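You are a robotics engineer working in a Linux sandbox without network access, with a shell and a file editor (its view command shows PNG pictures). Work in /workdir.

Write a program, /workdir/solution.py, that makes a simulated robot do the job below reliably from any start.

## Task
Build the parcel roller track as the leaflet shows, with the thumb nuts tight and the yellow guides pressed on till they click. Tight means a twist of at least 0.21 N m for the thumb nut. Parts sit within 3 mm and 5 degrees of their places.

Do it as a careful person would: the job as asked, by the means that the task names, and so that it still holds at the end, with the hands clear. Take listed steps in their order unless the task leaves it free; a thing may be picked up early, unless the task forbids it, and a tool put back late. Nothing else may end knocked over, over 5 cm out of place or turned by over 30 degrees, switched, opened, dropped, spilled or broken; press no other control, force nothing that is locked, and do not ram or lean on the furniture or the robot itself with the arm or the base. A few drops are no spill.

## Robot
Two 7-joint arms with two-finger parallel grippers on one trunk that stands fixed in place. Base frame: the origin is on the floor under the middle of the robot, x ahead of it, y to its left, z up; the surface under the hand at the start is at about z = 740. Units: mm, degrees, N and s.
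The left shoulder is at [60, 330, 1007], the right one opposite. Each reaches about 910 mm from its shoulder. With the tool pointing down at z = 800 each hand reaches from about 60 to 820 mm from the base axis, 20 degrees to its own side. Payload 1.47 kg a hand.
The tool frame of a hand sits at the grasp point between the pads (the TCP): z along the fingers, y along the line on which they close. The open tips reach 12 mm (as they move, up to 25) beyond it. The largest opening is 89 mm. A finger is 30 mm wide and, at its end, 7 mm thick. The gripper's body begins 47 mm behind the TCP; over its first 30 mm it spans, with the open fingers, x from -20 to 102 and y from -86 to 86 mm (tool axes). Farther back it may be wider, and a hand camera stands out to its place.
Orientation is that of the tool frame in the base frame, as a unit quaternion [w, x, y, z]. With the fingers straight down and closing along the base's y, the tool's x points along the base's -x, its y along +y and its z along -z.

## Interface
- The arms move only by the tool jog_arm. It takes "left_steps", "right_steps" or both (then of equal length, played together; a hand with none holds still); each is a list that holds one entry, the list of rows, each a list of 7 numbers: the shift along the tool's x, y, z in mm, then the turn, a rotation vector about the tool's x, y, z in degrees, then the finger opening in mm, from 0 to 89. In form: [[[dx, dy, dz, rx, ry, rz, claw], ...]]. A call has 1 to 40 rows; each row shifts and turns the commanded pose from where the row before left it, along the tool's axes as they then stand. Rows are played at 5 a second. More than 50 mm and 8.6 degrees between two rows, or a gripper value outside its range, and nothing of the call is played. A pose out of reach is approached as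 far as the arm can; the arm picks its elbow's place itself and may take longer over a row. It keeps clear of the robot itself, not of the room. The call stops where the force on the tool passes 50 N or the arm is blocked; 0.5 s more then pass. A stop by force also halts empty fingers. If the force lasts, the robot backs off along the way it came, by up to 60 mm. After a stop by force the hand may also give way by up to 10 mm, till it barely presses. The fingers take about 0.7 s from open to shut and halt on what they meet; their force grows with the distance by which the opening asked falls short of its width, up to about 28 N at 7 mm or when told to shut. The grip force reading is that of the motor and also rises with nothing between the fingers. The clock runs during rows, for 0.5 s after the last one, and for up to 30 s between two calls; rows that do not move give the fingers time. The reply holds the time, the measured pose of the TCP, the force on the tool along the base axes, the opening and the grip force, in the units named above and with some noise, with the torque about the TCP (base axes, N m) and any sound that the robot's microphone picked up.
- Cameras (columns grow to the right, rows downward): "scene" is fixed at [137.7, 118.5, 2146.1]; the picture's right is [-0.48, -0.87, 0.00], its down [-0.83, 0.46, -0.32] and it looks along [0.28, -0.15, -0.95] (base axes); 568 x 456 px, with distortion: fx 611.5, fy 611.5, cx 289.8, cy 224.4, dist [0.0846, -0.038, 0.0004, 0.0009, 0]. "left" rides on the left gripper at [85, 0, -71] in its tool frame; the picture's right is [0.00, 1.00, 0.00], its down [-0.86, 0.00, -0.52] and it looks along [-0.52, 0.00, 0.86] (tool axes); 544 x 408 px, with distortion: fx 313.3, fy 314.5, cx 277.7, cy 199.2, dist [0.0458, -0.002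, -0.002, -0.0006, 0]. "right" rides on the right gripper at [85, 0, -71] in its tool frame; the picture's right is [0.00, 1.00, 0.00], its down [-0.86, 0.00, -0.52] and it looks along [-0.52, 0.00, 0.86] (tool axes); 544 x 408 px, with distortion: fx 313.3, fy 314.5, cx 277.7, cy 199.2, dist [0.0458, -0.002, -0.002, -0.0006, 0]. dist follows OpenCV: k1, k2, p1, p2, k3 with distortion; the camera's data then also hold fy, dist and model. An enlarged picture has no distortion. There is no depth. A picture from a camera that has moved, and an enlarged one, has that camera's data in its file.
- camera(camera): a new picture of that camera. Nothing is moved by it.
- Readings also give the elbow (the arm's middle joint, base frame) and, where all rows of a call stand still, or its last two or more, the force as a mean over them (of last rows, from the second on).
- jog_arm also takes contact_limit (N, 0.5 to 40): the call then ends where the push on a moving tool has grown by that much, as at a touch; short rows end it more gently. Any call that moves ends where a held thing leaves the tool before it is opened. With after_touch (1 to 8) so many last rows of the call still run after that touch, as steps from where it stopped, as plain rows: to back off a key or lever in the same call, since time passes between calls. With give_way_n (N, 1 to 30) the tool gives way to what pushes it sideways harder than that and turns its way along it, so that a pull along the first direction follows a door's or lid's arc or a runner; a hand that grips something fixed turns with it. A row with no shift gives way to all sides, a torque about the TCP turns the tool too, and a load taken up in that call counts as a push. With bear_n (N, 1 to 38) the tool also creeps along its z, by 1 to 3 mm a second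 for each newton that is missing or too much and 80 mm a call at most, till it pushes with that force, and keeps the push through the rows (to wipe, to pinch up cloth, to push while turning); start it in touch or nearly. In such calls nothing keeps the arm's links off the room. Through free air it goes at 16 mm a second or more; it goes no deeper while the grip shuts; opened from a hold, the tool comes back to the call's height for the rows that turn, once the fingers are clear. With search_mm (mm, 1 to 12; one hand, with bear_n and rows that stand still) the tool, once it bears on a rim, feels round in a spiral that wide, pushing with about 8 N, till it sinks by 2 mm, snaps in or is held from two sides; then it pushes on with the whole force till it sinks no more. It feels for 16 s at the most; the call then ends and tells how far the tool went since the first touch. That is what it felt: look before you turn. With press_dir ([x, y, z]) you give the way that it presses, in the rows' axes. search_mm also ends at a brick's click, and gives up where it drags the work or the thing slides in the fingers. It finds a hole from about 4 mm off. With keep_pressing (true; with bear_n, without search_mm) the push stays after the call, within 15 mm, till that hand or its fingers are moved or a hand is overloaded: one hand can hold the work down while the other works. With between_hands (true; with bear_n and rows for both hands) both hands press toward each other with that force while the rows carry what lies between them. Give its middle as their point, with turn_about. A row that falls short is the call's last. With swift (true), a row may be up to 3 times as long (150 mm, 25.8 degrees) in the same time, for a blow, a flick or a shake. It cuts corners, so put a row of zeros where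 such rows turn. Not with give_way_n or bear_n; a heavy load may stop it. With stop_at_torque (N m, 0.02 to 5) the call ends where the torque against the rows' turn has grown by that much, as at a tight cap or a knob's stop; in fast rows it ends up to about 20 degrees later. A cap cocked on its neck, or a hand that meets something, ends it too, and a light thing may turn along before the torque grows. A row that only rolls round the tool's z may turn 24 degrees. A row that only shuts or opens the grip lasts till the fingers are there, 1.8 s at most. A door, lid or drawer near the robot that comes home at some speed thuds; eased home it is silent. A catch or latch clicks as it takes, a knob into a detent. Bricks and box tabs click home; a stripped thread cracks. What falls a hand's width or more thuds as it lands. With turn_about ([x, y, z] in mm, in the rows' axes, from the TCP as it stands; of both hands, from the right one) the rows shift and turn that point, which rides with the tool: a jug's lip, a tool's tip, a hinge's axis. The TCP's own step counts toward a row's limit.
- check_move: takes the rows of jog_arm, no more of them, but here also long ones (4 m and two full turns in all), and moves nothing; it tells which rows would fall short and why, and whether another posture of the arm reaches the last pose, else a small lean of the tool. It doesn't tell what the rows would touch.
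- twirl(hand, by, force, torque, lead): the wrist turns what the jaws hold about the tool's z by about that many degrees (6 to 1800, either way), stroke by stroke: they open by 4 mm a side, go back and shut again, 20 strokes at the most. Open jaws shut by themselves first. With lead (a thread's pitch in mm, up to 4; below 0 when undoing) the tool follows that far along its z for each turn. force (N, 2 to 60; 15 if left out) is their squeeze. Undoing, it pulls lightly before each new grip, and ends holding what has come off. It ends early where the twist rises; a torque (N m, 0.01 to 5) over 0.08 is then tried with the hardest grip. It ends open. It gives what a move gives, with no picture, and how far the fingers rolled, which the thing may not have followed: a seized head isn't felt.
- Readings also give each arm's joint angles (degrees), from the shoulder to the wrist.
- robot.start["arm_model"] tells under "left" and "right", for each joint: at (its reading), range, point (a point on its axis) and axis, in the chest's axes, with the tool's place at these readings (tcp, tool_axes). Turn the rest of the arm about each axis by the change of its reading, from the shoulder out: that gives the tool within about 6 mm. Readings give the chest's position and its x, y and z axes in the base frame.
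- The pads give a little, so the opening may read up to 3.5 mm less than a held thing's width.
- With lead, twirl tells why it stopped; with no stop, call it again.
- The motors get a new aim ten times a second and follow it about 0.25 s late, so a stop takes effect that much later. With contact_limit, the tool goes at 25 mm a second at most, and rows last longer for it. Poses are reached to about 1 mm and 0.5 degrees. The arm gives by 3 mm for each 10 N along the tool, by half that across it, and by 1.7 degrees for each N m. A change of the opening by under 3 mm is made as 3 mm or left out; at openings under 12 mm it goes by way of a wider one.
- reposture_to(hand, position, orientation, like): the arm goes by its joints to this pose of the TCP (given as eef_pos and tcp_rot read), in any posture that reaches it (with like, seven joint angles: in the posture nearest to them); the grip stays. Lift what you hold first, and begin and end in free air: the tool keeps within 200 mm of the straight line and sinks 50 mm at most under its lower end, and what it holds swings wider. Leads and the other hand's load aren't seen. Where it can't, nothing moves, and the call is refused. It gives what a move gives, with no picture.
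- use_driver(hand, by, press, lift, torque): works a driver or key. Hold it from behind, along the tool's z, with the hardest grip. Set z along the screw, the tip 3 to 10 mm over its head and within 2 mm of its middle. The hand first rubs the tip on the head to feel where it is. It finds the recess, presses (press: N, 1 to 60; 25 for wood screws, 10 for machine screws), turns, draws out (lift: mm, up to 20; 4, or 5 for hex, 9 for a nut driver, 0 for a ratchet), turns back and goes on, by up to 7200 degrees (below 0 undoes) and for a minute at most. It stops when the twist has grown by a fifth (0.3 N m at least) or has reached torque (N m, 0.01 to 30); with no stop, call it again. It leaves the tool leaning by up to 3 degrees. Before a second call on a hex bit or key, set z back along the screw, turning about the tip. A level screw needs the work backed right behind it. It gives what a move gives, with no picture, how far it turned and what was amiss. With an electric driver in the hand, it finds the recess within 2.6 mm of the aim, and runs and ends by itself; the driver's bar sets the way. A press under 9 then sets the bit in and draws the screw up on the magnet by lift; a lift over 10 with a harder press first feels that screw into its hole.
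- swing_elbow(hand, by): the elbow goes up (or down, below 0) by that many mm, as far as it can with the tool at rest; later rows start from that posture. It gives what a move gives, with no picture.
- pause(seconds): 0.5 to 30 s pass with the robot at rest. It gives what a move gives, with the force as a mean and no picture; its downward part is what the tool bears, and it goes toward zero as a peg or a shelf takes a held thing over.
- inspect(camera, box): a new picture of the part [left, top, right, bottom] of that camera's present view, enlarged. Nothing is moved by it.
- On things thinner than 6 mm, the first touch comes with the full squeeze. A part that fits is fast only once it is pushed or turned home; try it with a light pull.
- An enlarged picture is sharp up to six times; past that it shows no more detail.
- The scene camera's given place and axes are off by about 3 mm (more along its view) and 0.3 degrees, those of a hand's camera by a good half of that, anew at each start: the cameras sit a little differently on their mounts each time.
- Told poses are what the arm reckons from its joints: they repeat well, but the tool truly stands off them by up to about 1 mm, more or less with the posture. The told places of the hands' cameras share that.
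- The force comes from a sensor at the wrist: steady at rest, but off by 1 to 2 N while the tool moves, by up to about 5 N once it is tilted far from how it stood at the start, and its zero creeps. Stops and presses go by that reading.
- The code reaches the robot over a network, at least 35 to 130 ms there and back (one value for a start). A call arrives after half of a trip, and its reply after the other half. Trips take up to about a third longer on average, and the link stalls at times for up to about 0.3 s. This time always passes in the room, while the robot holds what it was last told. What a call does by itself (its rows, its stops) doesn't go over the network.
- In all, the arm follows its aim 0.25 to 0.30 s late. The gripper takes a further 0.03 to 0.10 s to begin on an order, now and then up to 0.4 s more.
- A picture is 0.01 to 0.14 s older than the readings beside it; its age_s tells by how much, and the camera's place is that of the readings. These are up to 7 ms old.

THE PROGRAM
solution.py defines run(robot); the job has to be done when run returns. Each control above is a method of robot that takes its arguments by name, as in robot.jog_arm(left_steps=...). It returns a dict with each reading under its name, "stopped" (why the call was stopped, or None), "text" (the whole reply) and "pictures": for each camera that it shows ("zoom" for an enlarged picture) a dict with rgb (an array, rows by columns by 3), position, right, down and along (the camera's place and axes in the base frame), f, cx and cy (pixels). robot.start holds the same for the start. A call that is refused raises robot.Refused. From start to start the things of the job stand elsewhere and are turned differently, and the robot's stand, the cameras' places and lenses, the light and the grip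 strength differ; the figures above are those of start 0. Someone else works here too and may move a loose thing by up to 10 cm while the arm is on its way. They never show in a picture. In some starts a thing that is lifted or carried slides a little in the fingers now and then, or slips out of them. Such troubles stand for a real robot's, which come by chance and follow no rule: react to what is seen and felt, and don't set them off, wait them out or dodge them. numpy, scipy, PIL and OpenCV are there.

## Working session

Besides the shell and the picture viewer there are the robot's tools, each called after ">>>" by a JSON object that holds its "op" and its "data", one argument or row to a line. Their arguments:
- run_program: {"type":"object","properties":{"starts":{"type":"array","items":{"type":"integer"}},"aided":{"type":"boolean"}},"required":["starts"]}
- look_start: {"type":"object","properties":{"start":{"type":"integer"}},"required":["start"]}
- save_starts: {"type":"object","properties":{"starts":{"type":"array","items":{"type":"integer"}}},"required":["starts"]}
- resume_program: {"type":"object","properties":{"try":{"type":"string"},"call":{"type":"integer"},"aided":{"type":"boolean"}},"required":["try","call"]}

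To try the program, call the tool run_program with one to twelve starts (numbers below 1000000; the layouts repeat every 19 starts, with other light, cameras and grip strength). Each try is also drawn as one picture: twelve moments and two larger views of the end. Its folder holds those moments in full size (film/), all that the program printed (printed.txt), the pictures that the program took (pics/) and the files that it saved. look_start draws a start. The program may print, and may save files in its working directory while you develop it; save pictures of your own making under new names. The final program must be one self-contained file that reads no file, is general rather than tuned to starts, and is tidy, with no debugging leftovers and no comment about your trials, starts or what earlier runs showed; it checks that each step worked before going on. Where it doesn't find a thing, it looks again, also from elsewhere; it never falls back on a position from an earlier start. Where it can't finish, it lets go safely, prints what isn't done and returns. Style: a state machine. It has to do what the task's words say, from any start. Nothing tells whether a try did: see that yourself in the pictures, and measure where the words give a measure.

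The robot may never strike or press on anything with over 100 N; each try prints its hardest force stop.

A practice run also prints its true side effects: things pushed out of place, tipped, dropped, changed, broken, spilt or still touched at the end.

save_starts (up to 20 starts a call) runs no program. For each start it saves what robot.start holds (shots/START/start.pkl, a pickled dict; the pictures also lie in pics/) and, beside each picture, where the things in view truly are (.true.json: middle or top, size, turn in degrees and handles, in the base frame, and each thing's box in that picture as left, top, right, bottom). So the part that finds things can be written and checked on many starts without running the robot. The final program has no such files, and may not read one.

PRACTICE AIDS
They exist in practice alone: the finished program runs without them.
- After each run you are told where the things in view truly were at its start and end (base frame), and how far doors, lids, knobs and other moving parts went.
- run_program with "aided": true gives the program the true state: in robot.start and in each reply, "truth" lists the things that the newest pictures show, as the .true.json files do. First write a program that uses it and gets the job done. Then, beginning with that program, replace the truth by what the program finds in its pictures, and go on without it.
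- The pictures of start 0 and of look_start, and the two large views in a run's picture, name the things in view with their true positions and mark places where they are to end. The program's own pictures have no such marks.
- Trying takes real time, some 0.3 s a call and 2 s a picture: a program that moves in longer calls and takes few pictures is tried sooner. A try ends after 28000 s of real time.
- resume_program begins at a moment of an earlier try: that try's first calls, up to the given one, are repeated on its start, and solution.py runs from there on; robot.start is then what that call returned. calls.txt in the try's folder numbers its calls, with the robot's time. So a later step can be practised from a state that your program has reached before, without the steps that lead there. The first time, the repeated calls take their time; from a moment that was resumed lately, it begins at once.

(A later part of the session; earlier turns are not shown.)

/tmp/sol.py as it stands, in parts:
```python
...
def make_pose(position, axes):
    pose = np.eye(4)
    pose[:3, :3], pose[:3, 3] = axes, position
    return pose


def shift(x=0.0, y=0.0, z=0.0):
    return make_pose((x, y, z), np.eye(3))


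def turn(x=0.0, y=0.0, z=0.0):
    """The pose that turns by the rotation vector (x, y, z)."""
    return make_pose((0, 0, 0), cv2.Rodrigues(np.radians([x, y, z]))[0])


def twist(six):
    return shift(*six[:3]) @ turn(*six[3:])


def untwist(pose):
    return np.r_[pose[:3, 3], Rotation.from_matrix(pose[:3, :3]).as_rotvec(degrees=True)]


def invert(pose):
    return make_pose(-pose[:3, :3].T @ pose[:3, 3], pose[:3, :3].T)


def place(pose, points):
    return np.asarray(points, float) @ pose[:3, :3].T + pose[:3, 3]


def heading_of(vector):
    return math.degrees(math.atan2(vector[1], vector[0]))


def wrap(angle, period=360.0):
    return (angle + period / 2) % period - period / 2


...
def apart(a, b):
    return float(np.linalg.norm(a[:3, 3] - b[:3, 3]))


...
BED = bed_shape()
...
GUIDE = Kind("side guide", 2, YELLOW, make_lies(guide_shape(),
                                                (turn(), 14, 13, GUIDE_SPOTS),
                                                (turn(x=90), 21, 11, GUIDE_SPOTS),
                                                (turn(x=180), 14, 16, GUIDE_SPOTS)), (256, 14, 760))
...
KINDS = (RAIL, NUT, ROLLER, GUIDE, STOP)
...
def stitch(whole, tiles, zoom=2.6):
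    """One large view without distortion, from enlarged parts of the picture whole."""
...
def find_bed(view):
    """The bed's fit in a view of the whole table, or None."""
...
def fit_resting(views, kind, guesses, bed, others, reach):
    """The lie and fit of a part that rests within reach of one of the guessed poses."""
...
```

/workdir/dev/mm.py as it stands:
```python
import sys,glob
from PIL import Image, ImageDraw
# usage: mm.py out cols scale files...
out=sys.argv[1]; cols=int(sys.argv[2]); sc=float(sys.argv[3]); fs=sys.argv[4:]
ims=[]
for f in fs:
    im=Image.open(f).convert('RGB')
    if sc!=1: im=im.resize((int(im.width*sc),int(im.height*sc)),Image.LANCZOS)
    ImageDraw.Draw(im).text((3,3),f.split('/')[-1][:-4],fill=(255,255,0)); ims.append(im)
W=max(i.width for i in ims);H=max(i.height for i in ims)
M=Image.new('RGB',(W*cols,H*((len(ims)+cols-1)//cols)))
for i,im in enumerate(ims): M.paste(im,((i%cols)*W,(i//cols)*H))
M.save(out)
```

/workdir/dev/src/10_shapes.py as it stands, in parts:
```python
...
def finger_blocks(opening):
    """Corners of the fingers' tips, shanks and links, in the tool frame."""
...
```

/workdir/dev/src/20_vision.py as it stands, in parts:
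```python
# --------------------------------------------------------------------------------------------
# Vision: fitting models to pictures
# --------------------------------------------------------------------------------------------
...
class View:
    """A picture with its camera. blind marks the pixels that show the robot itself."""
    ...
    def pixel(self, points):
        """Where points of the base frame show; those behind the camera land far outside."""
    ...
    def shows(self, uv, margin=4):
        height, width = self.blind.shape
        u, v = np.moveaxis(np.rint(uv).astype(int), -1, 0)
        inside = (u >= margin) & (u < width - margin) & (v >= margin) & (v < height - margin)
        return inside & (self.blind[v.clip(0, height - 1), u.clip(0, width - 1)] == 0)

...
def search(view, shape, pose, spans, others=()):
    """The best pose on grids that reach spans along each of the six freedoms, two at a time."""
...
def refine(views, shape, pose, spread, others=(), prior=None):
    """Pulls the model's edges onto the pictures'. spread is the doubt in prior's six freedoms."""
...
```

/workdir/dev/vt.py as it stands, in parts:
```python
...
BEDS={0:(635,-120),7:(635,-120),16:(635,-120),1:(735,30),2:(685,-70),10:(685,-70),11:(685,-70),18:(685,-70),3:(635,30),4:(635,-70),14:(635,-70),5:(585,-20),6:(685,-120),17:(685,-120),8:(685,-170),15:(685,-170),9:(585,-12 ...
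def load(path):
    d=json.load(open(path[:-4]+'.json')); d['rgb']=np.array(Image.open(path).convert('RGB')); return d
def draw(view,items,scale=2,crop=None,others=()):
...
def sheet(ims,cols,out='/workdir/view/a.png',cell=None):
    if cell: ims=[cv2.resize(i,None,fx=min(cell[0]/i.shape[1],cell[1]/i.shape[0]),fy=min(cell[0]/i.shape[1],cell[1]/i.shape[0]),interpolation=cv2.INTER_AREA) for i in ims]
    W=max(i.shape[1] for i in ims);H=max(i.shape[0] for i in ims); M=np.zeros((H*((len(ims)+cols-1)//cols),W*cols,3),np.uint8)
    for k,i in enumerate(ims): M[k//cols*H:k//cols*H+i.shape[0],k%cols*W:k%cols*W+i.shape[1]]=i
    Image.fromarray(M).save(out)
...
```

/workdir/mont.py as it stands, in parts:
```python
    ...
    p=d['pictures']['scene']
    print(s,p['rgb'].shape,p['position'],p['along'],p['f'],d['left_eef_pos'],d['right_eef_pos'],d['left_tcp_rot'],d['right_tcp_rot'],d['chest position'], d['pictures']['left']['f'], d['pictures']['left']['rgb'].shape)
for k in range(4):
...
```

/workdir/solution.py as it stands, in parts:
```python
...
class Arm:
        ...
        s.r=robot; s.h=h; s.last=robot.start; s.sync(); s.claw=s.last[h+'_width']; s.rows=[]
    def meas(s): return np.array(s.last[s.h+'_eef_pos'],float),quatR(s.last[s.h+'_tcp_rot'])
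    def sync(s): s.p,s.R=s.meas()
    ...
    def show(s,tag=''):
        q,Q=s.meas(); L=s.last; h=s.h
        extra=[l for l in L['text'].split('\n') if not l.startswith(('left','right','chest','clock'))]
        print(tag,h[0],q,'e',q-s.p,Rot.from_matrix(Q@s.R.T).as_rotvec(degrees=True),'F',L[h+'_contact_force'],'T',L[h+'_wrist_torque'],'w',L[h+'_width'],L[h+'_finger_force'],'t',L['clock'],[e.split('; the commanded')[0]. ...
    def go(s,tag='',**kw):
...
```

View /workdir/view/a.png

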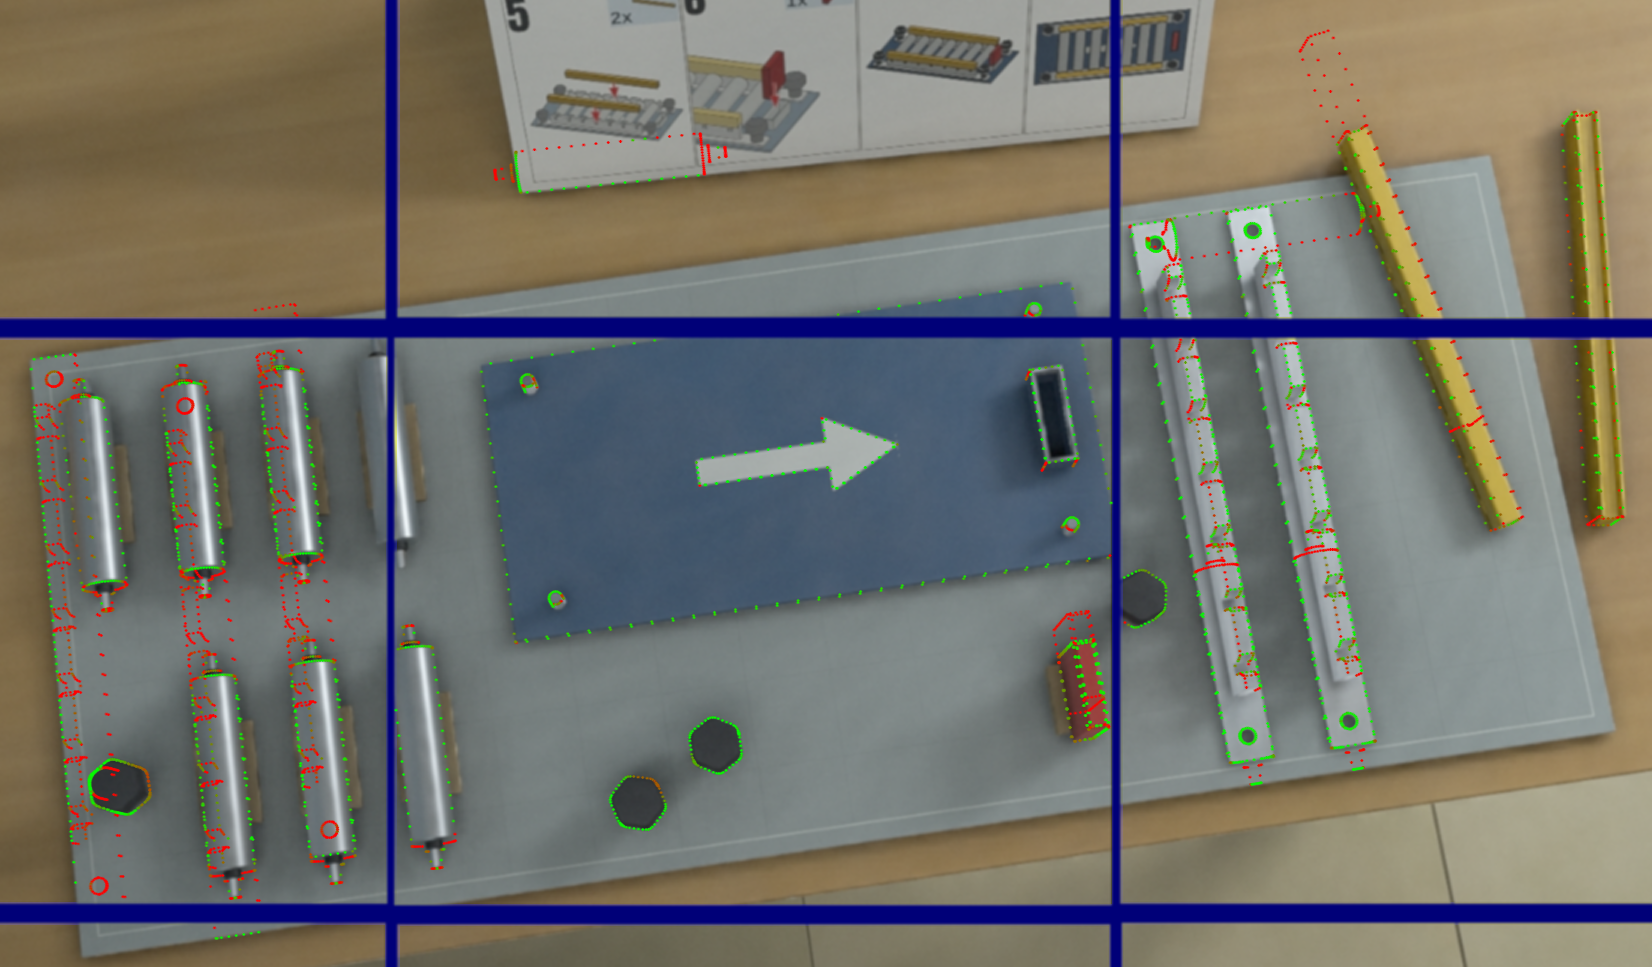

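```bash
cd /workdir/dev/src; cat > 40_arm.py <<'E'
# --------------------------------------------------------------------------------------------
# Arms
# --------------------------------------------------------------------------------------------

DOWN = turn(x=180)
WIDE_OPEN = 89.0
ARM_STRETCH, WRIST_OFFSET, WRIST_TO_TCP, ROLL_LIMIT = 640.0, 76.0, 247.0, 150.0
GIVE_ALONG, GIVE_ACROSS = 0.3, 0.15     # mm per N
PARK_JOINTS = [-30, -10, 0, 130, 0, 60, 0]


class Trouble(Exception):
    """A step did not work; the job has to look at the table again."""


def tool_pose(position, heading, lean=0.0):
    """Fingers down and the camera toward heading; lean tips the fingers toward the camera's side."""
    return shift(*position) @ turn(z=heading) @ DOWN @ turn(y=lean)


def raised(pose, by):
    return shift(z=by) @ pose


class Arm:
    """One arm with its gripper and camera. aim is the pose last commanded."""

    def __init__(self, robot, side):
        self.robot, self.side, self.reading = robot, side, robot.start
        chest = make_pose(robot.start["chest position"], np.transpose(robot.start["chest axes"]))
        self.shoulder = place(chest, robot.start["arm_model"][side]["point"][0])
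        outward = math.copysign(1.0, self.shoulder[1])
        self.park_pose = tool_pose(self.shoulder + (200, 190 * outward, -7), 30 * outward)
        self.aim, self.opening = self.pose, self.width
        self.mount_fix = np.eye(4)
        self.lens = self.view_of(robot.start["pictures"][side])

    @property
    def pose(self):
        w, x, y, z = self.reading[self.side + "_tcp_rot"]
        return make_pose(self.reading[self.side + "_eef_pos"],
                         Rotation.from_quat([x, y, z, w]).as_matrix())

    @property
    def width(self):
        return float(self.reading[self.side + "_width"])

    @property
    def force(self):
        return np.array(self.reading[self.side + "_contact_force"], float)

    @property
    def torque(self):
        return np.array(self.reading[self.side + "_wrist_torque"], float)

    @property
    def parked(self):
        return apart(self.aim, self.park_pose) < 20

    def azimuth(self, point):
        return heading_of(point - self.shoulder)

    def slack(self, tool):
        """By how many mm the pose lies within reach; below 0 it does not."""
        wrist = tool[:3, 3] - WRIST_TO_TCP * tool[:3, 2] - self.shoulder
        x, y, z = wrist @ tool[:3, :3]
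        if abs(math.degrees(math.atan2(y, x))) > ROLL_LIMIT:
            return -100.0
        return ARM_STRETCH - math.hypot(z, math.hypot(x, y) - WRIST_OFFSET)

    def path(self, start, end, shares):
        """Poses on the line from start to end; the camera swings round the far side of the wrist."""
        ends = []
        for pose in (start, end):
            axis = np.cross((0, 0, -1), pose[:3, 2])
            angle = math.degrees(math.atan2(np.linalg.norm(axis), -pose[2, 2]))
            tilt = axis * angle / max(np.linalg.norm(axis), 1e-12)
            outward = self.azimuth(pose[:3, 3])
            heading = outward + wrap(heading_of((turn(*-tilt) @ pose)[:3, 0]) - outward)
            ends.append(np.r_[pose[:3, 3], tilt, heading])
        return [twist(mix[:6]) @ turn(z=mix[6]) @ DOWN
                for mix in (ends[0] + share * (ends[1] - ends[0]) for share in shares)]

    def eased(self, start, end, step):
        """One pose per row, at most step apart, that starts and ends gently."""
        coarse = self.path(start, end, np.linspace(0, 1, 9))
        swing = sum(np.linalg.norm(untwist(invert(a) @ b)[3:]) for a, b in zip(coarse, coarse[1:]))
        needed = max(apart(start, end) / step, swing / 7.8)
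        for count in itertools.count(1):
            rank = np.arange(1, count + 1)
            sizes = np.minimum(0.4 * np.minimum(rank, rank[::-1]), 1.0)
            if sizes.sum() >= needed:
                return self.path(start, end, sizes.cumsum() / sizes.sum())

    def rows_to(self, poses, opening=None):
        """The rows that lead through the poses; they become the aim."""
        self.opening = self.opening if opening is None else float(opening)
        rows = []
        for pose in poses:
            rows.append([*untwist(invert(self.aim) @ pose).round(5).tolist(), self.opening])
            self.aim = pose
        return rows

    def play(self, rows, **options):
        """Plays the rows. Returns whether a touch that was asked for ended them."""
        for first in range(0, len(rows), 40):
            steps = {self.side + "_steps": [rows[first:first + 40]]}
            self.reading = self.robot.jog_arm(**steps, **options)
            why = self.reading["stopped"]
            if why and options and "as was asked" in why:
                return True
            if why:
                self.aim = self.pose
                raise Trouble(f"the {self.side} arm stopped: {why}")
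        return False

    def move(self, *stations, opening=None, step=45.0):
        """Goes through free air by way of the stations, and comes to rest at the last."""
        rows = []
        for station in stations:
            rows += self.rows_to(self.eased(self.aim, station, step), opening)
        self.play(rows + self.rows_to([self.aim]))
        miss = untwist(invert(self.aim) @ self.pose)
        if np.linalg.norm(miss[:3]) > 6 or np.linalg.norm(miss[3:]) > 3:
            self.aim = self.pose
            raise Trouble(f"the {self.side} arm fell short")
        self.aim = self.aim @ twist(miss * (1.0 if np.linalg.norm(miss[:3]) > 1.8 else 0.2))

    def feel(self, offset, limit, step=3.0):
        """Shifts the tool by offset until something pushes back. Returns whether it did."""
        start, offset = self.aim, np.asarray(offset, float)
        count = math.ceil(np.linalg.norm(offset) / step)
        rows = self.rows_to([shift(*offset * k / count) @ start for k in range(1, count + 1)])
        touched = self.play(rows, contact_limit=limit)
        if touched:
            gone = (self.pose[:3, 3] - start[:3, 3]) @ offset / (offset @ offset)
            self.aim = shift(*offset * gone) @ start
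        return touched

    def nudge(self, pose):
        """One short step, in touch with something, and a rest to read the force."""
        self.play(self.rows_to([pose] * 4))

    def set_fingers(self, opening):
        self.play(self.rows_to([self.aim] * 2, opening))

    def reposture(self, pose):
        x, y, z, w = Rotation.from_matrix(pose[:3, :3]).as_quat().tolist()
        self.reading = self.robot.reposture_to(hand=self.side, position=pose[:3, 3].tolist(),
                                               orientation=[w, x, y, z], like=PARK_JOINTS)
        self.aim = pose if apart(pose, self.pose) < 3 else self.pose

    def view_of(self, picture):
        """The picture as a view, with the camera's mount corrected and the fingers masked."""
        view = View(picture)
        view.pose = view.pose @ self.mount_fix
        for corners in finger_blocks(self.width):
            uv = view.pixel(place(self.pose, corners)).round().astype(np.int32)
            cv2.fillConvexPoly(view.blind, cv2.convexHull(uv), 1)
        view.blind = cv2.dilate(view.blind, np.ones((9, 9)))
        return view

    def look(self):
        return self.view_of(self.robot.camera(camera=self.side)["pictures"][self.side])

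    def calibrate(self, view):
        """Finds how the camera truly sits from the wide open fingers. Returns whether it did."""
        view.blind[:] = 0
        nominal = self.pose @ CAMERA_TILT
        rough = search(view, OPEN_FINGER_TIPS, nominal, (6, 6, 6, 0, 0, 0))
        fit = refine([view], OPEN_FINGER_TIPS, rough, (4, 4, 4, 0.05, 0.05, 0.2), prior=nominal)
        if fit.match > 0.7:
            self.mount_fix = self.mount_fix @ invert(view.pose) @ nominal @ invert(fit.pose) @ view.pose
        return fit.match > 0.7

    def viewpoints(self, corners, heading):
        """Tool poses from which the camera sees all the corners, each with its cost; best first."""
        centre, found = corners.mean(axis=0), []
        outward = self.azimuth(centre)
        for way, lean, distance in itertools.product(
                {heading, outward, *(heading + 45 * k for k in range(-4, 4))},
                (0, 15, 30, 45), (170, 210, 250, 300, 360)):
            tool = tool_pose((0, 0, 0), way, lean)
            camera = tool @ CAMERA_IN_TOOL
            ray = camera[:3, :3] @ (0, -0.1, 1)
            tool[:3, 3] = centre - distance * ray - camera[:3, 3]
            self.lens.pose = tool @ CAMERA_IN_TOOL
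            if (tool[2, 3] > 850 and self.slack(tool) > 3
                    and self.lens.shows(self.lens.pixel(corners), 14).all()):
                found.append((distance / 100 + abs(wrap(way - heading)) / 45 + abs(lean - 10) / 25, tool))
        return sorted(found, key=lambda entry: entry[0])


def scene_view(robot):
    """The scene camera's whole picture, put together from enlarged parts."""
    whole = robot.camera(camera="scene")["pictures"]["scene"]
    height, width = whole["rgb"].shape[:2]
    boxes = [[round(left * width), round(top * height),
              round((left + 0.375) * width), round((top + 0.375) * height)]
             for left, top in itertools.product((0.0, 0.3125, 0.625), repeat=2)]
    return stitch(whole, [robot.inspect(camera="scene", box=box)["pictures"]["zoom"] for box in boxes])
E
cd /workdir; cat > dev/c1.py <<'E'
import pickle
def run(robot):
    arms={s:Arm(robot,s) for s in ('left','right')}; out={'views':[]}
    for a in arms.values(): a.reposture(a.park_pose)
    v=scene_view(robot); truth=robot.camera(camera='scene')['truth']
    def pack(v,**k): return dict(pose=v.pose,focus=v.focus,centre=v.centre,dist=v.dist,rgb=v.rgb.round().astype(np.uint8),blind=v.blind,**k)
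    out['scene']=pack(v); out['truth']=truth
    bed=find_bed(v).pose; out['bed']=bed
    def snap(a,tag,**k):
        r=robot.camera(camera=a.side); p=r['pictures'][a.side]; w=a.view_of(p); d=pack(w,tag=tag,side=a.side,tool=a.pose,aim=a.aim,truth=r['truth'],**k); d['raw']=p['rgb']; out['views'].append(d)
    for a in arms.values():
        vp=a.viewpoints(place(bed,BED.box),0)
        a.move(vp[0][1]); print(a.calibrate(a.look()),untwist(a.mount_fix).round(2)); snap(a,'bed')
        n={}
        for t in sorted(truth,key=lambda t:t['centre'][1]*(-1 if a.side=='left' else 1)):
            if (t['centre'][1]>bed[1,3]+50)!=(a.side=='left'): continue
            n[t['name']]=n.get(t['name'],0)+1
            if 'roller' in t['name'] and n[t['name']] not in (1,5,7): continue
            k=[k for k in KINDS if k.name in t['name']][0]
            yaw=t['yaw']+(90 if k in (ROLLER,STOP) else 0); yaw=0 if k is NUT else wrap(yaw,180)
            P=shift(*t['centre'])@turn(z=yaw)
            vp=a.viewpoints(place(P,k.lies[0].shape.box),yaw)
            if not vp: print('no view',t['name']); continue
            a.move(vp[0][1]); snap(a,k.name,guess=P)
            if k in (GUIDE,NUT):
                h=tool_pose(P[:3,3]+(0,0,k.lies[0].shape.high[2]+55),yaw)
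                if a.slack(h)>0: a.move(h,opening=40); snap(a,k.name+' hover',guess=P); a.opening=89.
        a.move(raised(a.aim,60),a.park_pose)
    pickle.dump(out,open('data.pkl','wb'))
E
cat > dev/build.sh <<'E'
#!/bin/bash
# build.sh [extra files]: joins the sources into solution.py
cd /workdir; python - "$@" <<'P'
import sys,glob
parts=[open(f).read().strip('\n') for f in sorted(glob.glob('dev/src/*.py'))+sys.argv[1:]]
open('solution.py','w').write('\n\n\n'.join(parts)+'\n')
P
python -m py_compile solution.py && wc -l solution.py
E
chmod +x dev/build.sh; dev/build.sh dev/c1.py; python - <<'E'
import pickle
print({(tuple(d['chest position']),tuple(d['arm_model']['left']['point'][0])) for d in (pickle.load(open(f'/workdir/shots/{s}/start.pkl','rb')) for s in range(38))})
E
```

```text
884 solution.py
{((-0.1, -0.2, 1006.8), (60.0, 330.0, 0.0)), ((0.1, -0.1, 1006.9), (60.0, 330.0, 0.0)), ((-0.2, -0.0, 1007.0), (60.0, 330.0, 0.0)), ((-0.1, 0.0, 1006.9), (60.0, 330.0, 0.0)), ((-0.1, -0.1, 1007.1), (60.0, 330.0, 0.0)), ((-0.1, 0.1, 1007.1), (60.0, 330.0, 0.0)), ((0.0, 0.2, 1006.9), (60.0, 330.0, 0.0)), ((-0.1, 0.1, 1007.0), (60.0, 330.0, 0.0)), ((-0.0, 0.0, 1007.1), (60.0, 330.0, 0.0)), ((-0.0, 0.1, 1007.1), (60.0, 330.0, 0.0)), ((0.1, -0.0, 1006.9), (60.0, 330.0, 0.0)), ((-0.1, 0.1, 1006.9), (60.0, 330.0, 0.0)), ((0.1, 0.0, 1006.8), (60.0, 330.0, 0.0)), ((0.1, 0.2, 1007.0), (60.0, 330.0, 0.0)), ((0.3, 0.2, 1006.9), (60.0, 330.0, 0.0)), ((-0.0, -0.3, 1007.0), (60.0, 330.0, 0.0)), ((0.1, 0.1, 1007.1), (60.0, 330.0, 0.0)), ((0.0, 0.0, 1006.9), (60.0, 330.0, 0.0)), ((0.0, -0.2, 1006.9), (60.0, 330.0, 0.0)), ((-0.1, 0.0, 1007.0), (60.0, 330.0, 0.0)), ((0.0, 0.0, 1007.0), (60.0, 330.0, 0.0)), ((-0.0, 0.1, 1007.0), (60.0, 330.0, 0.0)), ((0.1, 0.1, 1007.0), (60.0, 330.0, 0.0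)), ((-0.3, 0.1, 1007.0), (60.0, 330.0, 0.0)), ((0.1, 0.0, 1007.1), (60.0, 330.0, 0.0)), ((0.0, -0.1, 1006.9), (60.0, 330.0, 0.0)), ((-0.1, -0.1, 1006.9), (60.0, 330.0, 0.0))}
```

>>> {"op": "run_program", "data": {
  "starts": [4,11,1,14],
  "aided": true
}}

```text
start 4: the program ran to its end; ended at 65 s after 57 calls; force stops 0; side effects: none; picture: runs/016_start4/film.png
truly, at the start (base frame, mm): notched rail middle [585.0, -305.0, 766.0], turned 0.0 degrees; notched rail middle [659.0, -372.0, 766.0], turned 2.0 degrees; steel roller middle [673.0, 170.0, 761.0], turned -90.0 degrees; steel roller middle [497.0, 170.0, 761.0], turned -90.0 degrees; steel roller middle [673.0, 228.0, 761.0], turned -90.0 degrees; steel roller middle [497.0, 228.0, 761.0], turned -90.0 degrees; steel roller middle [673.0, 286.0, 761.0], turned -90.0 degrees; steel roller middle [497.0, 286.0, 761.0], turned -90.0 degrees; steel roller middle [673.0, 344.0, 761.0], turned -90.0 degrees; end stop middle [470.0, -210.0, 780.0], turned -90.0 degrees; side guide middle [585.0, -425.0, 759.0], turned 0.0 degrees; side guide middle [566.0, -543.0, 747.0], turned 3.0 degrees; thumb nut middle [513.0, 119.0, 767.0], turned 65.0 degrees; thumb nut middle [407.0, 1.0, 767.0], turned 70.0 degrees; thumb nut middle [426.0, -71.0, 767.0], turned -87.0 degrees; thumb nut middle [503.0, -63.0, 767.0], turned -88.0 degrees
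truly, at the end (base frame, mm): notched rail middle [585.0, -305.0, 766.0], turned 0.0 degrees; notched rail middle [659.0, -372.0, 766.0], turned 2.0 degrees; steel roller middle [673.0, 170.0, 761.0], turned -90.0 degrees; steel roller middle [497.0, 170.0, 761.0], turned -90.0 degrees; steel roller middle [673.0, 228.0, 761.0], turned -90.0 degrees; steel roller middle [497.0, 228.0, 761.0], turned -90.0 degrees; steel roller middle [673.0, 286.0, 761.0], turned -90.0 degrees; steel roller middle [497.0, 286.0, 761.0], turned -90.0 degrees; steel roller middle [673.0, 344.0, 761.0], turned -90.0 degrees; end stop middle [470.0, -210.0, 780.0], turned -90.0 degrees; side guide middle [585.0, -425.0, 759.0], turned 0.0 degrees; side guide middle [566.0, -543.0, 747.0], turned 3.0 degrees; thumb nut middle [513.0, 119.0, 767.0], turned 65.0 degrees; thumb nut middle [407.0, 1.0, 767.0], turned 70.0 degrees; thumb nut middle [426.0, -71.0, 767.0], turned -87.0 degrees; thumb nut middle [503.0, -63.0, 767.0], turned -88.0 degrees
True [-0.08  0.81  0.24 -0.    0.    0.  ]
True [-0.16  0.41 -2.32 -0.   -0.   -0.04]

start 11: the program ran to its end; ended at 64 s after 57 calls; force stops 0; side effects: none; picture: runs/016_start11/film.png
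truly, at the start (base frame, mm): notched rail middle [635.0, -305.0, 766.0], turned 0.0 degrees; notched rail middle [635.0, -365.0, 766.0], turned 0.0 degrees; steel roller middle [723.0, 170.0, 761.0], turned -90.0 degrees; steel roller middle [547.0, 170.0, 761.0], turned -90.0 degrees; steel roller middle [723.0, 228.0, 761.0], turned -90.0 degrees; steel roller middle [547.0, 228.0, 761.0], turned -90.0 degrees; steel roller middle [723.0, 286.0, 761.0], turned -90.0 degrees; steel roller middle [547.0, 286.0, 761.0], turned -90.0 degrees; steel roller middle [723.0, 344.0, 761.0], turned -90.0 degrees; end stop middle [520.0, -210.0, 780.0], turned -90.0 degrees; side guide middle [709.0, -456.0, 759.0], turned -170.0 degrees; side guide middle [705.0, -560.0, 750.0], turned 171.0 degrees; thumb nut middle [546.0, 341.0, 767.0], turned 36.0 degrees; thumb nut middle [520.0, 2.0, 767.0], turned 90.0 degrees; thumb nut middle [494.0, 50.0, 767.0], turned -17.0 degrees; thumb nut middle [569.0, -252.0, 767.0], turned -100.0 degrees
truly, at the end (base frame, mm): notched rail middle [635.0, -305.0, 766.0], turned 0.0 degrees; notched rail middle [635.0, -365.0, 766.0], turned 0.0 degrees; steel roller middle [723.0, 170.0, 761.0], turned -90.0 degrees; steel roller middle [547.0, 170.0, 761.0], turned -90.0 degrees; steel roller middle [723.0, 228.0, 761.0], turned -90.0 degrees; steel roller middle [547.0, 228.0, 761.0], turned -90.0 degrees; steel roller middle [723.0, 286.0, 761.0], turned -90.0 degrees; steel roller middle [547.0, 286.0, 761.0], turned -90.0 degrees; steel roller middle [723.0, 344.0, 761.0], turned -90.0 degrees; end stop middle [520.0, -210.0, 780.0], turned -90.0 degrees; side guide middle [709.0, -456.0, 759.0], turned -170.0 degrees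; side guide middle [705.0, -560.0, 750.0], turned 171.0 degrees; thumb nut middle [546.0, 341.0, 767.0], turned 36.0 degrees; thumb nut middle [520.0, 2.0, 767.0], turned 90.0 degrees; thumb nut middle [494.0, 50.0, 767.0], turned -17.0 degrees; thumb nut middle [569.0, -252.0, 767.0], turned -100.0 degrees
True [-1.24  0.28  0.34  0.   -0.   -0.18]
True [ 0.15  0.47  1.53  0.   -0.   -0.1 ]

start 1: the program ran to its end; ended at 63 s after 55 calls; force stops 0; side effects: none; picture: runs/016_start1/film.png
truly, at the start (base frame, mm): notched rail middle [685.0, -205.0, 766.0], turned 0.0 degrees; notched rail middle [685.0, -265.0, 766.0], turned 0.0 degrees; steel roller middle [773.0, 270.0, 761.0], turned -90.0 degrees; steel roller middle [597.0, 270.0, 761.0], turned -90.0 degrees; steel roller middle [773.0, 328.0, 761.0], turned -90.0 degrees; steel roller middle [597.0, 328.0, 761.0], turned -90.0 degrees; steel roller middle [773.0, 386.0, 761.0], turned -90.0 degrees; steel roller middle [597.0, 386.0, 761.0], turned -90.0 degrees; steel roller middle [773.0, 444.0, 761.0], turned -90.0 degrees; end stop middle [570.0, -110.0, 780.0], turned -90.0 degrees; side guide middle [685.0, -325.0, 759.0], turned 0.0 degrees; side guide middle [782.0, -353.0, 759.0], turned 180.0 degrees; thumb nut middle [586.0, 34.0, 767.0], turned 4.0 degrees; thumb nut middle [496.0, -87.0, 758.0], turned -170.0 degrees; thumb nut middle [528.0, 48.0, 767.0], turned 173.0 degrees; thumb nut middle [510.0, -17.0, 767.0], turned -161.0 degrees
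truly, at the end (base frame, mm): notched rail middle [685.0, -205.0, 766.0], turned 0.0 degrees; notched rail middle [685.0, -265.0, 766.0], turned 0.0 degrees; steel roller middle [773.0, 270.0, 761.0], turned -90.0 degrees; steel roller middle [597.0, 270.0, 761.0], turned -90.0 degrees; steel roller middle [773.0, 328.0, 761.0], turned -90.0 degrees; steel roller middle [597.0, 328.0, 761.0], turned -90.0 degrees; steel roller middle [773.0, 386.0, 761.0], turned -90.0 degrees; steel roller middle [597.0, 386.0, 761.0], turned -90.0 degrees; steel roller middle [773.0, 444.0, 761.0], turned -90.0 degrees; end stop middle [570.0, -110.0, 780.0], turned -90.0 degrees; side guide middle [636.0, -293.0, 759.0], turned -2.0 degrees; side guide middle [782.0, -353.0, 759.0], turned 180.0 degrees; thumb nut middle [586.0, 34.0, 767.0], turned 4.0 degrees; thumb nut middle [496.0, -87.0, 758.0], turned -170.0 degrees; thumb nut middle [528.0, 48.0, 767.0], turned 173.0 degrees; thumb nut middle [510.0, -17.0, 767.0], turned -161.0 degrees
True [ 0.24  0.37  2.24 -0.    0.    0.08]
True [ 0.86  0.55 -1.12 -0.   -0.   -0.05]

start 14: the program ran to its end; ended at 65 s after 57 calls; force stops 0; side effects: none; picture: runs/016_start14/film.png
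truly, at the start (base frame, mm): notched rail middle [585.0, -305.0, 766.0], turned 0.0 degrees; notched rail middle [585.0, -365.0, 766.0], turned 0.0 degrees; steel roller middle [673.0, 170.0, 761.0], turned -90.0 degrees; steel roller middle [497.0, 170.0, 761.0], turned -90.0 degrees; steel roller middle [673.0, 228.0, 761.0], turned -90.0 degrees; steel roller middle [497.0, 228.0, 761.0], turned -90.0 degrees; steel roller middle [673.0, 286.0, 761.0], turned -90.0 degrees; steel roller middle [497.0, 286.0, 761.0], turned -90.0 degrees; steel roller middle [673.0, 344.0, 761.0], turned -90.0 degrees; end stop middle [470.0, -210.0, 780.0], turned -90.0 degrees; side guide middle [585.0, -425.0, 759.0], turned 0.0 degrees; side guide middle [499.0, -527.0, 759.0], turned 150.0 degrees; thumb nut middle [419.0, -81.0, 767.0], turned 133.0 degrees; thumb nut middle [506.0, -87.0, 767.0], turned -96.0 degrees; thumb nut middle [408.0, -14.0, 767.0], turned -45.0 degrees; thumb nut middle [518.0, -34.0, 767.0], turned 16.0 degrees
truly, at the end (base frame, mm): notched rail middle [585.0, -305.0, 766.0], turned 0.0 degrees; notched rail middle [585.0, -365.0, 766.0], turned 0.0 degrees; steel roller middle [673.0, 170.0, 761.0], turned -90.0 degrees; steel roller middle [497.0, 170.0, 761.0], turned -90.0 degrees; steel roller middle [673.0, 228.0, 761.0], turned -90.0 degrees; steel roller middle [497.0, 228.0, 761.0], turned -90.0 degrees; steel roller middle [673.0, 286.0, 761.0], turned -90.0 degrees; steel roller middle [497.0, 286.0, 761.0], turned -90.0 degrees; steel roller middle [673.0, 344.0, 761.0], turned -90.0 degrees; end stop middle [470.0, -210.0, 780.0], turned -90.0 degrees; side guide middle [585.0, -425.0, 759.0], turned 0.0 degrees; side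 guide middle [499.0, -527.0, 759.0], turned 150.0 degrees; thumb nut middle [419.0, -81.0, 767.0], turned 133.0 degrees; thumb nut middle [506.0, -87.0, 767.0], turned -96.0 degrees; thumb nut middle [408.0, -14.0, 767.0], turned -45.0 degrees; thumb nut middle [518.0, -34.0, 767.0], turned 16.0 degrees
True [-2.22 -1.91  3.47  0.    0.    0.09]
True [-0.41 -1.34 -3.79  0.   -0.   -0.04]
```

```bash
cd /workdir; cat >> dev/vt.py <<'E'
def unpack(d):
    v=View.__new__(View); v.pose=d['pose'].copy(); v.focus=d['focus']; v.centre=d['centre']; v.dist=d['dist']; v.blind=d['blind']
    v.rgb=cv2.GaussianBlur(d['raw'].astype(np.float32),(0,0),0.7) if 'raw' in d else d['rgb'].astype(np.float32); return v
def datas(): 
    for f in sorted(glob.glob('/workdir/runs/*/data.pkl')): yield int(f.split('start')[1].split('/')[0]),pickle.load(open(f,'rb'))
def truebed(s): return shift(*BEDS[s%19],756)@turn(z=-90)
E
cat > /tmp/t5.py <<'E'
import sys; sys.path.insert(0,'/workdir/dev')
from vt import *
ims=[]
for s,D in datas():
    bed=truebed(s); o=[]
    for d in D['views']:
        v=unpack(d)
        if d['tag']=='bed':
            F=refine([v],BED,search(v,BED,bed,(8,8,0,0,0,2)),(9,9,3,.3,.3,2)); print(s,d['side'],'bed',untwist(invert(bed)@F.pose),round(F.match,2)); continue
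        k=[k for k in KINDS if k.name in d['tag']][0]
        if 'hover' in d['tag']: 
            if k is GUIDE and s in (4,11): ims.append(draw(v,[],1))
            continue
        lie,F=fit_resting([v],k,[d['guess']],bed,[],12)
        o.append(f"{k.name[-4:]} L{k.lies.index(lie)} m{F.match:.2f} {(F.pose[:3,3]-d['guess'][:3,3]).round(1)}")
        if k is GUIDE and s in (4,11): ims.append(draw(v,[(lie.shape,F.pose)],2,15))
    print(*o,sep=' | ')
sheet(ims,4,cell=(450,600))
E
python /tmp/t5.py
```

```text
1 left bed [ 0.22 -0.66 -0.58 -0.06 -0.13  0.05] 0.8
1 right bed [ 0.41  0.13 -0.58  0.06 -0.2   0.08] 0.78
ller L0 m0.62 [-0.7 -0.1 -2.3] | ller L0 m0.61 [-0.8  0.1 -2.5] | ller L0 m0.56 [-1.4  4.4  0.2] | uide L1 m0.48 [ 2.6 -6.5 -3.2] | uide L1 m0.51 [ 3.  -6.3 -3.1] | rail L0 m0.66 [ 0.  -0.  -0.7] | rail L0 m0.67 [-0.   0.2 -0.8] | stop L0 m0.69 [-0.5  0.  -0.8] |  nut L0 m0.85 [-0.3 -0.3  0.9] |  nut L0 m0.42 [ 0.7 -0.1  1.2] |  nut L0 m0.65 [ 1.  -0.2  1.3] |  nut L0 m0.53 [ 0.9 -0.   1.5]
11 left bed [ 0.48 -0.66  0.4   0.08  0.02  0.02] 0.8
11 right bed [-0.58 -0.75 -1.19 -0.06  0.07 -0.13] 0.78
ller L0 m0.59 [-0.7  0.4 -1.9] |  nut L0 m0.72 [0.  0.1 1.2] | ller L0 m0.52 [-1.3  5.  -0.1] | ller L0 m0.63 [-0.6  0.5 -2.2] |  nut L0 m0.64 [0.4 0.8 1.8] |  nut L0 m0.73 [0.9 0.7 2.5] | uide L0 m0.63 [-0.2 -1.2 -1.7] | uide L0 m0.63 [-0.9  0.7 -1.8] | rail L0 m0.70 [-0.   1.  -1.3] | rail L0 m0.71 [ 0.1  1.3 -1.2] |  nut L0 m0.70 [0.5 0.2 0.8] | stop L0 m0.74 [-0.5  0.  -1.5]
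14 left bed [ 0.1  -0.52 -0.52  0.04 -0.05  0.04] 0.68
14 right bed [-0.24 -0.6  -1.   -0.    0.01  0.03] 0.72
ller L0 m0.55 [-0.7  0.2 -1.8] | ller L0 m0.46 [-1.4  4.3 -0.7] | ller L0 m0.57 [-0.7 -0.2 -2.2] |  nut L0 m0.46 [ 0.7 -0.2  1.5] | uide L0 m0.56 [-10.2   3.3 -10.4] | uide L1 m0.52 [ 1.6 -5.1 -3.2] | rail L0 m0.71 [-1.3 -0.4 -1.2] | rail L0 m0.66 [-1.3  0.3 -1.2] | stop L0 m0.66 [-0.4 -0.1 -0.7] |  nut L0 m0.69 [0.5 0.2 0.7] |  nut L0 m0.63 [ 0.8 -0.3  0.9] |  nut L0 m0.66 [ 0.6 -0.4  0.8]
4 left bed [ 0.18 -0.22 -0.99  0.04  0.03 -0.08] 0.7
4 right bed [ 0.42 -0.55 -1.02 -0.03 -0.06 -0.02] 0.73
ller L0 m0.52 [-0.8  4.  -0.6] | ller L0 m0.63 [-0.8 -0.1 -3.2] | ller L0 m0.57 [-0.8 -0.5 -0.2] |  nut L0 m0.53 [ 0.  -0.1  1.5] |  nut L0 m0.51 [-0.2 -0.7  1.3] | uide L1 m0.62 [ 0.  -0.9 -3.5] | uide L1 m0.50 [ 1.6 -6.3 -3.1] | rail L0 m0.71 [-0.4  0.3 -1.3] | rail L0 m0.65 [-0.1  0.  -1.4] | stop L0 m0.73 [-0.4 -0.1 -1.5] |  nut L0 m0.71 [1.3 0.2 1.9] |  nut L0 m0.70 [ 0.4 -0.5  0.6]
```

View /workdir/view/a.png

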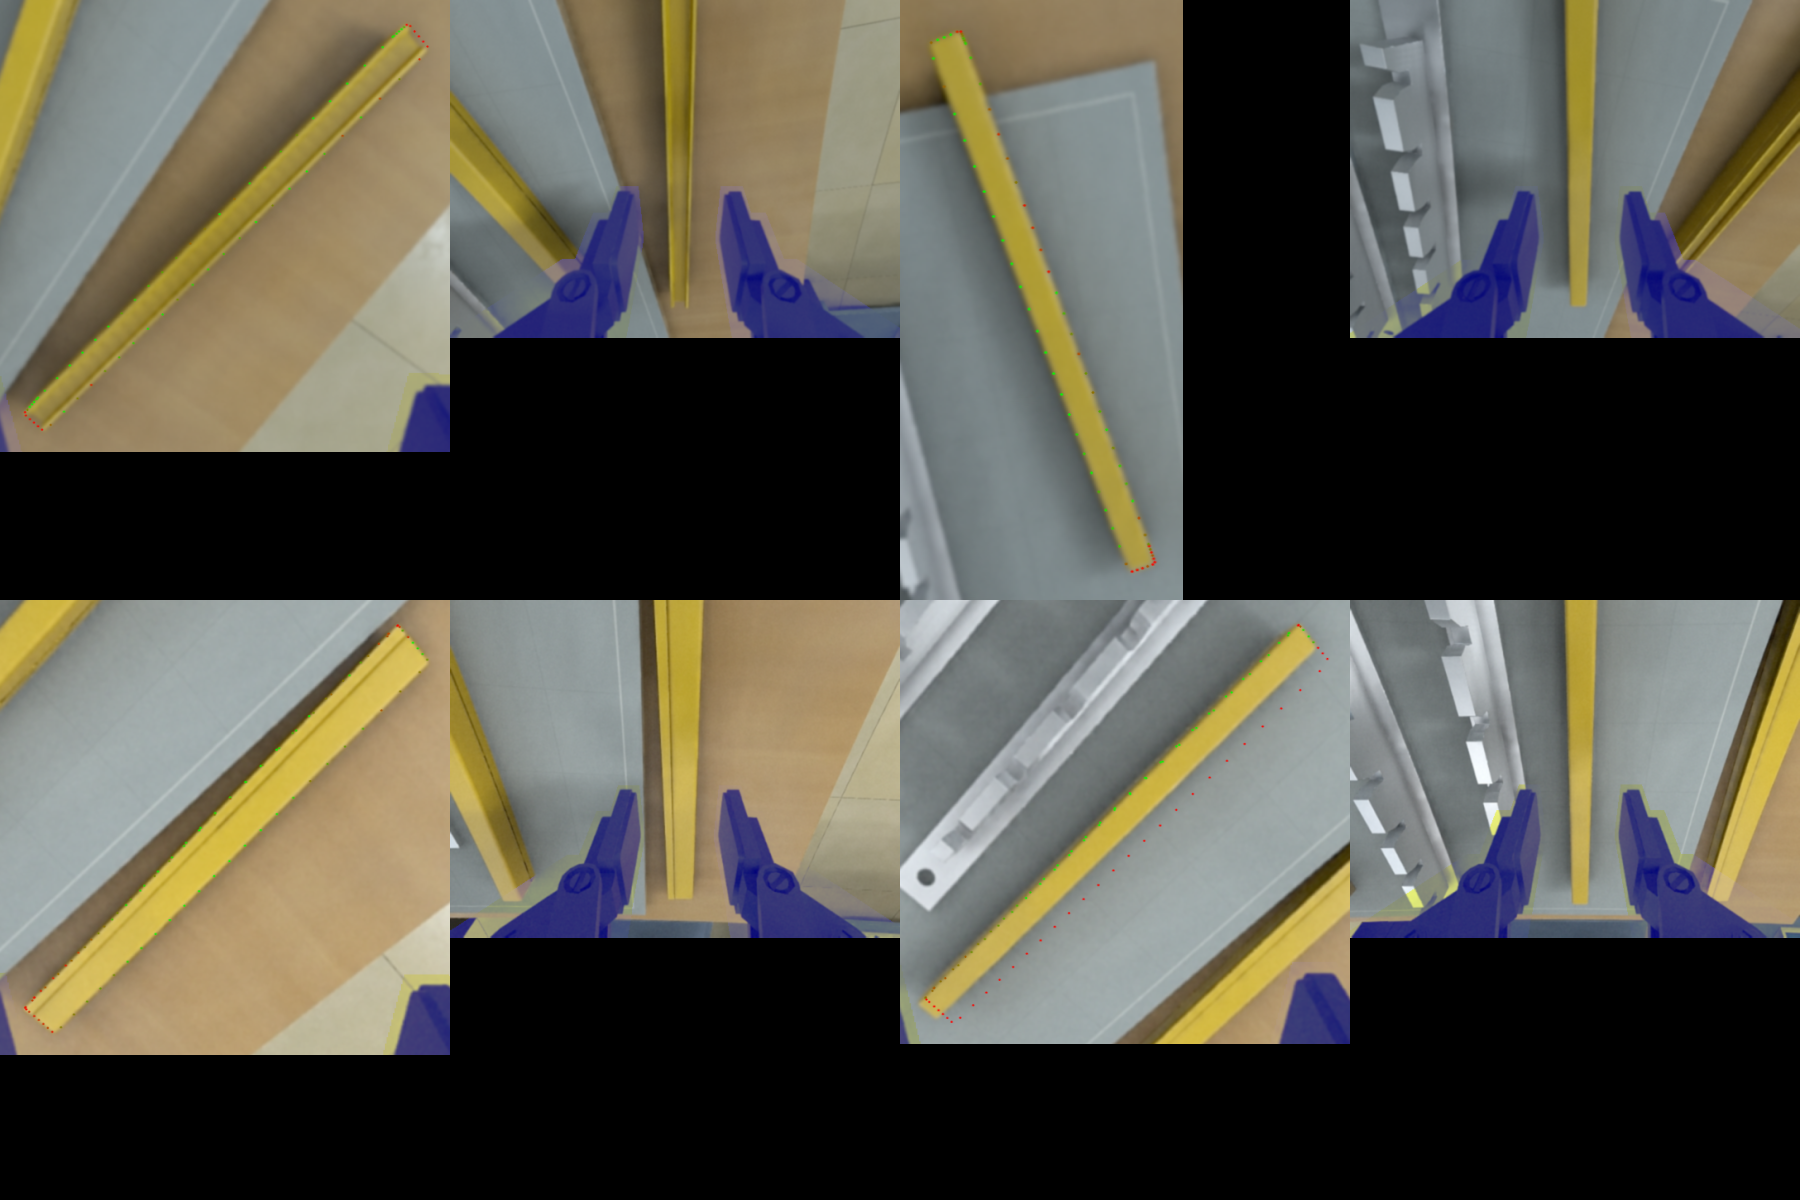

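```bash
cd /workdir; ls runs/004_start4/pics/*zoom.png runs/004_start11/pics/*zoom.png | tr '\n' ' '; python dev/mm.py view/a.png 4 0.8 $(ls runs/004_start4/pics/*zoom.png | head -4) $(ls runs/004_start11/pics/*zoom.png | head -4)
```

```text
runs/004_start11/pics/004_zoom.png runs/004_start11/pics/008_zoom.png runs/004_start11/pics/009_zoom.png runs/004_start11/pics/012_zoom.png runs/004_start11/pics/013_zoom.png runs/004_start11/pics/016_zoom.png runs/004_start4/pics/004_zoom.png runs/004_start4/pics/008_zoom.png runs/004_start4/pics/009_zoom.png runs/004_start4/pics/012_zoom.png runs/004_start4/pics/013_zoom.png runs/004_start4/pics/016_zoom.png 
```

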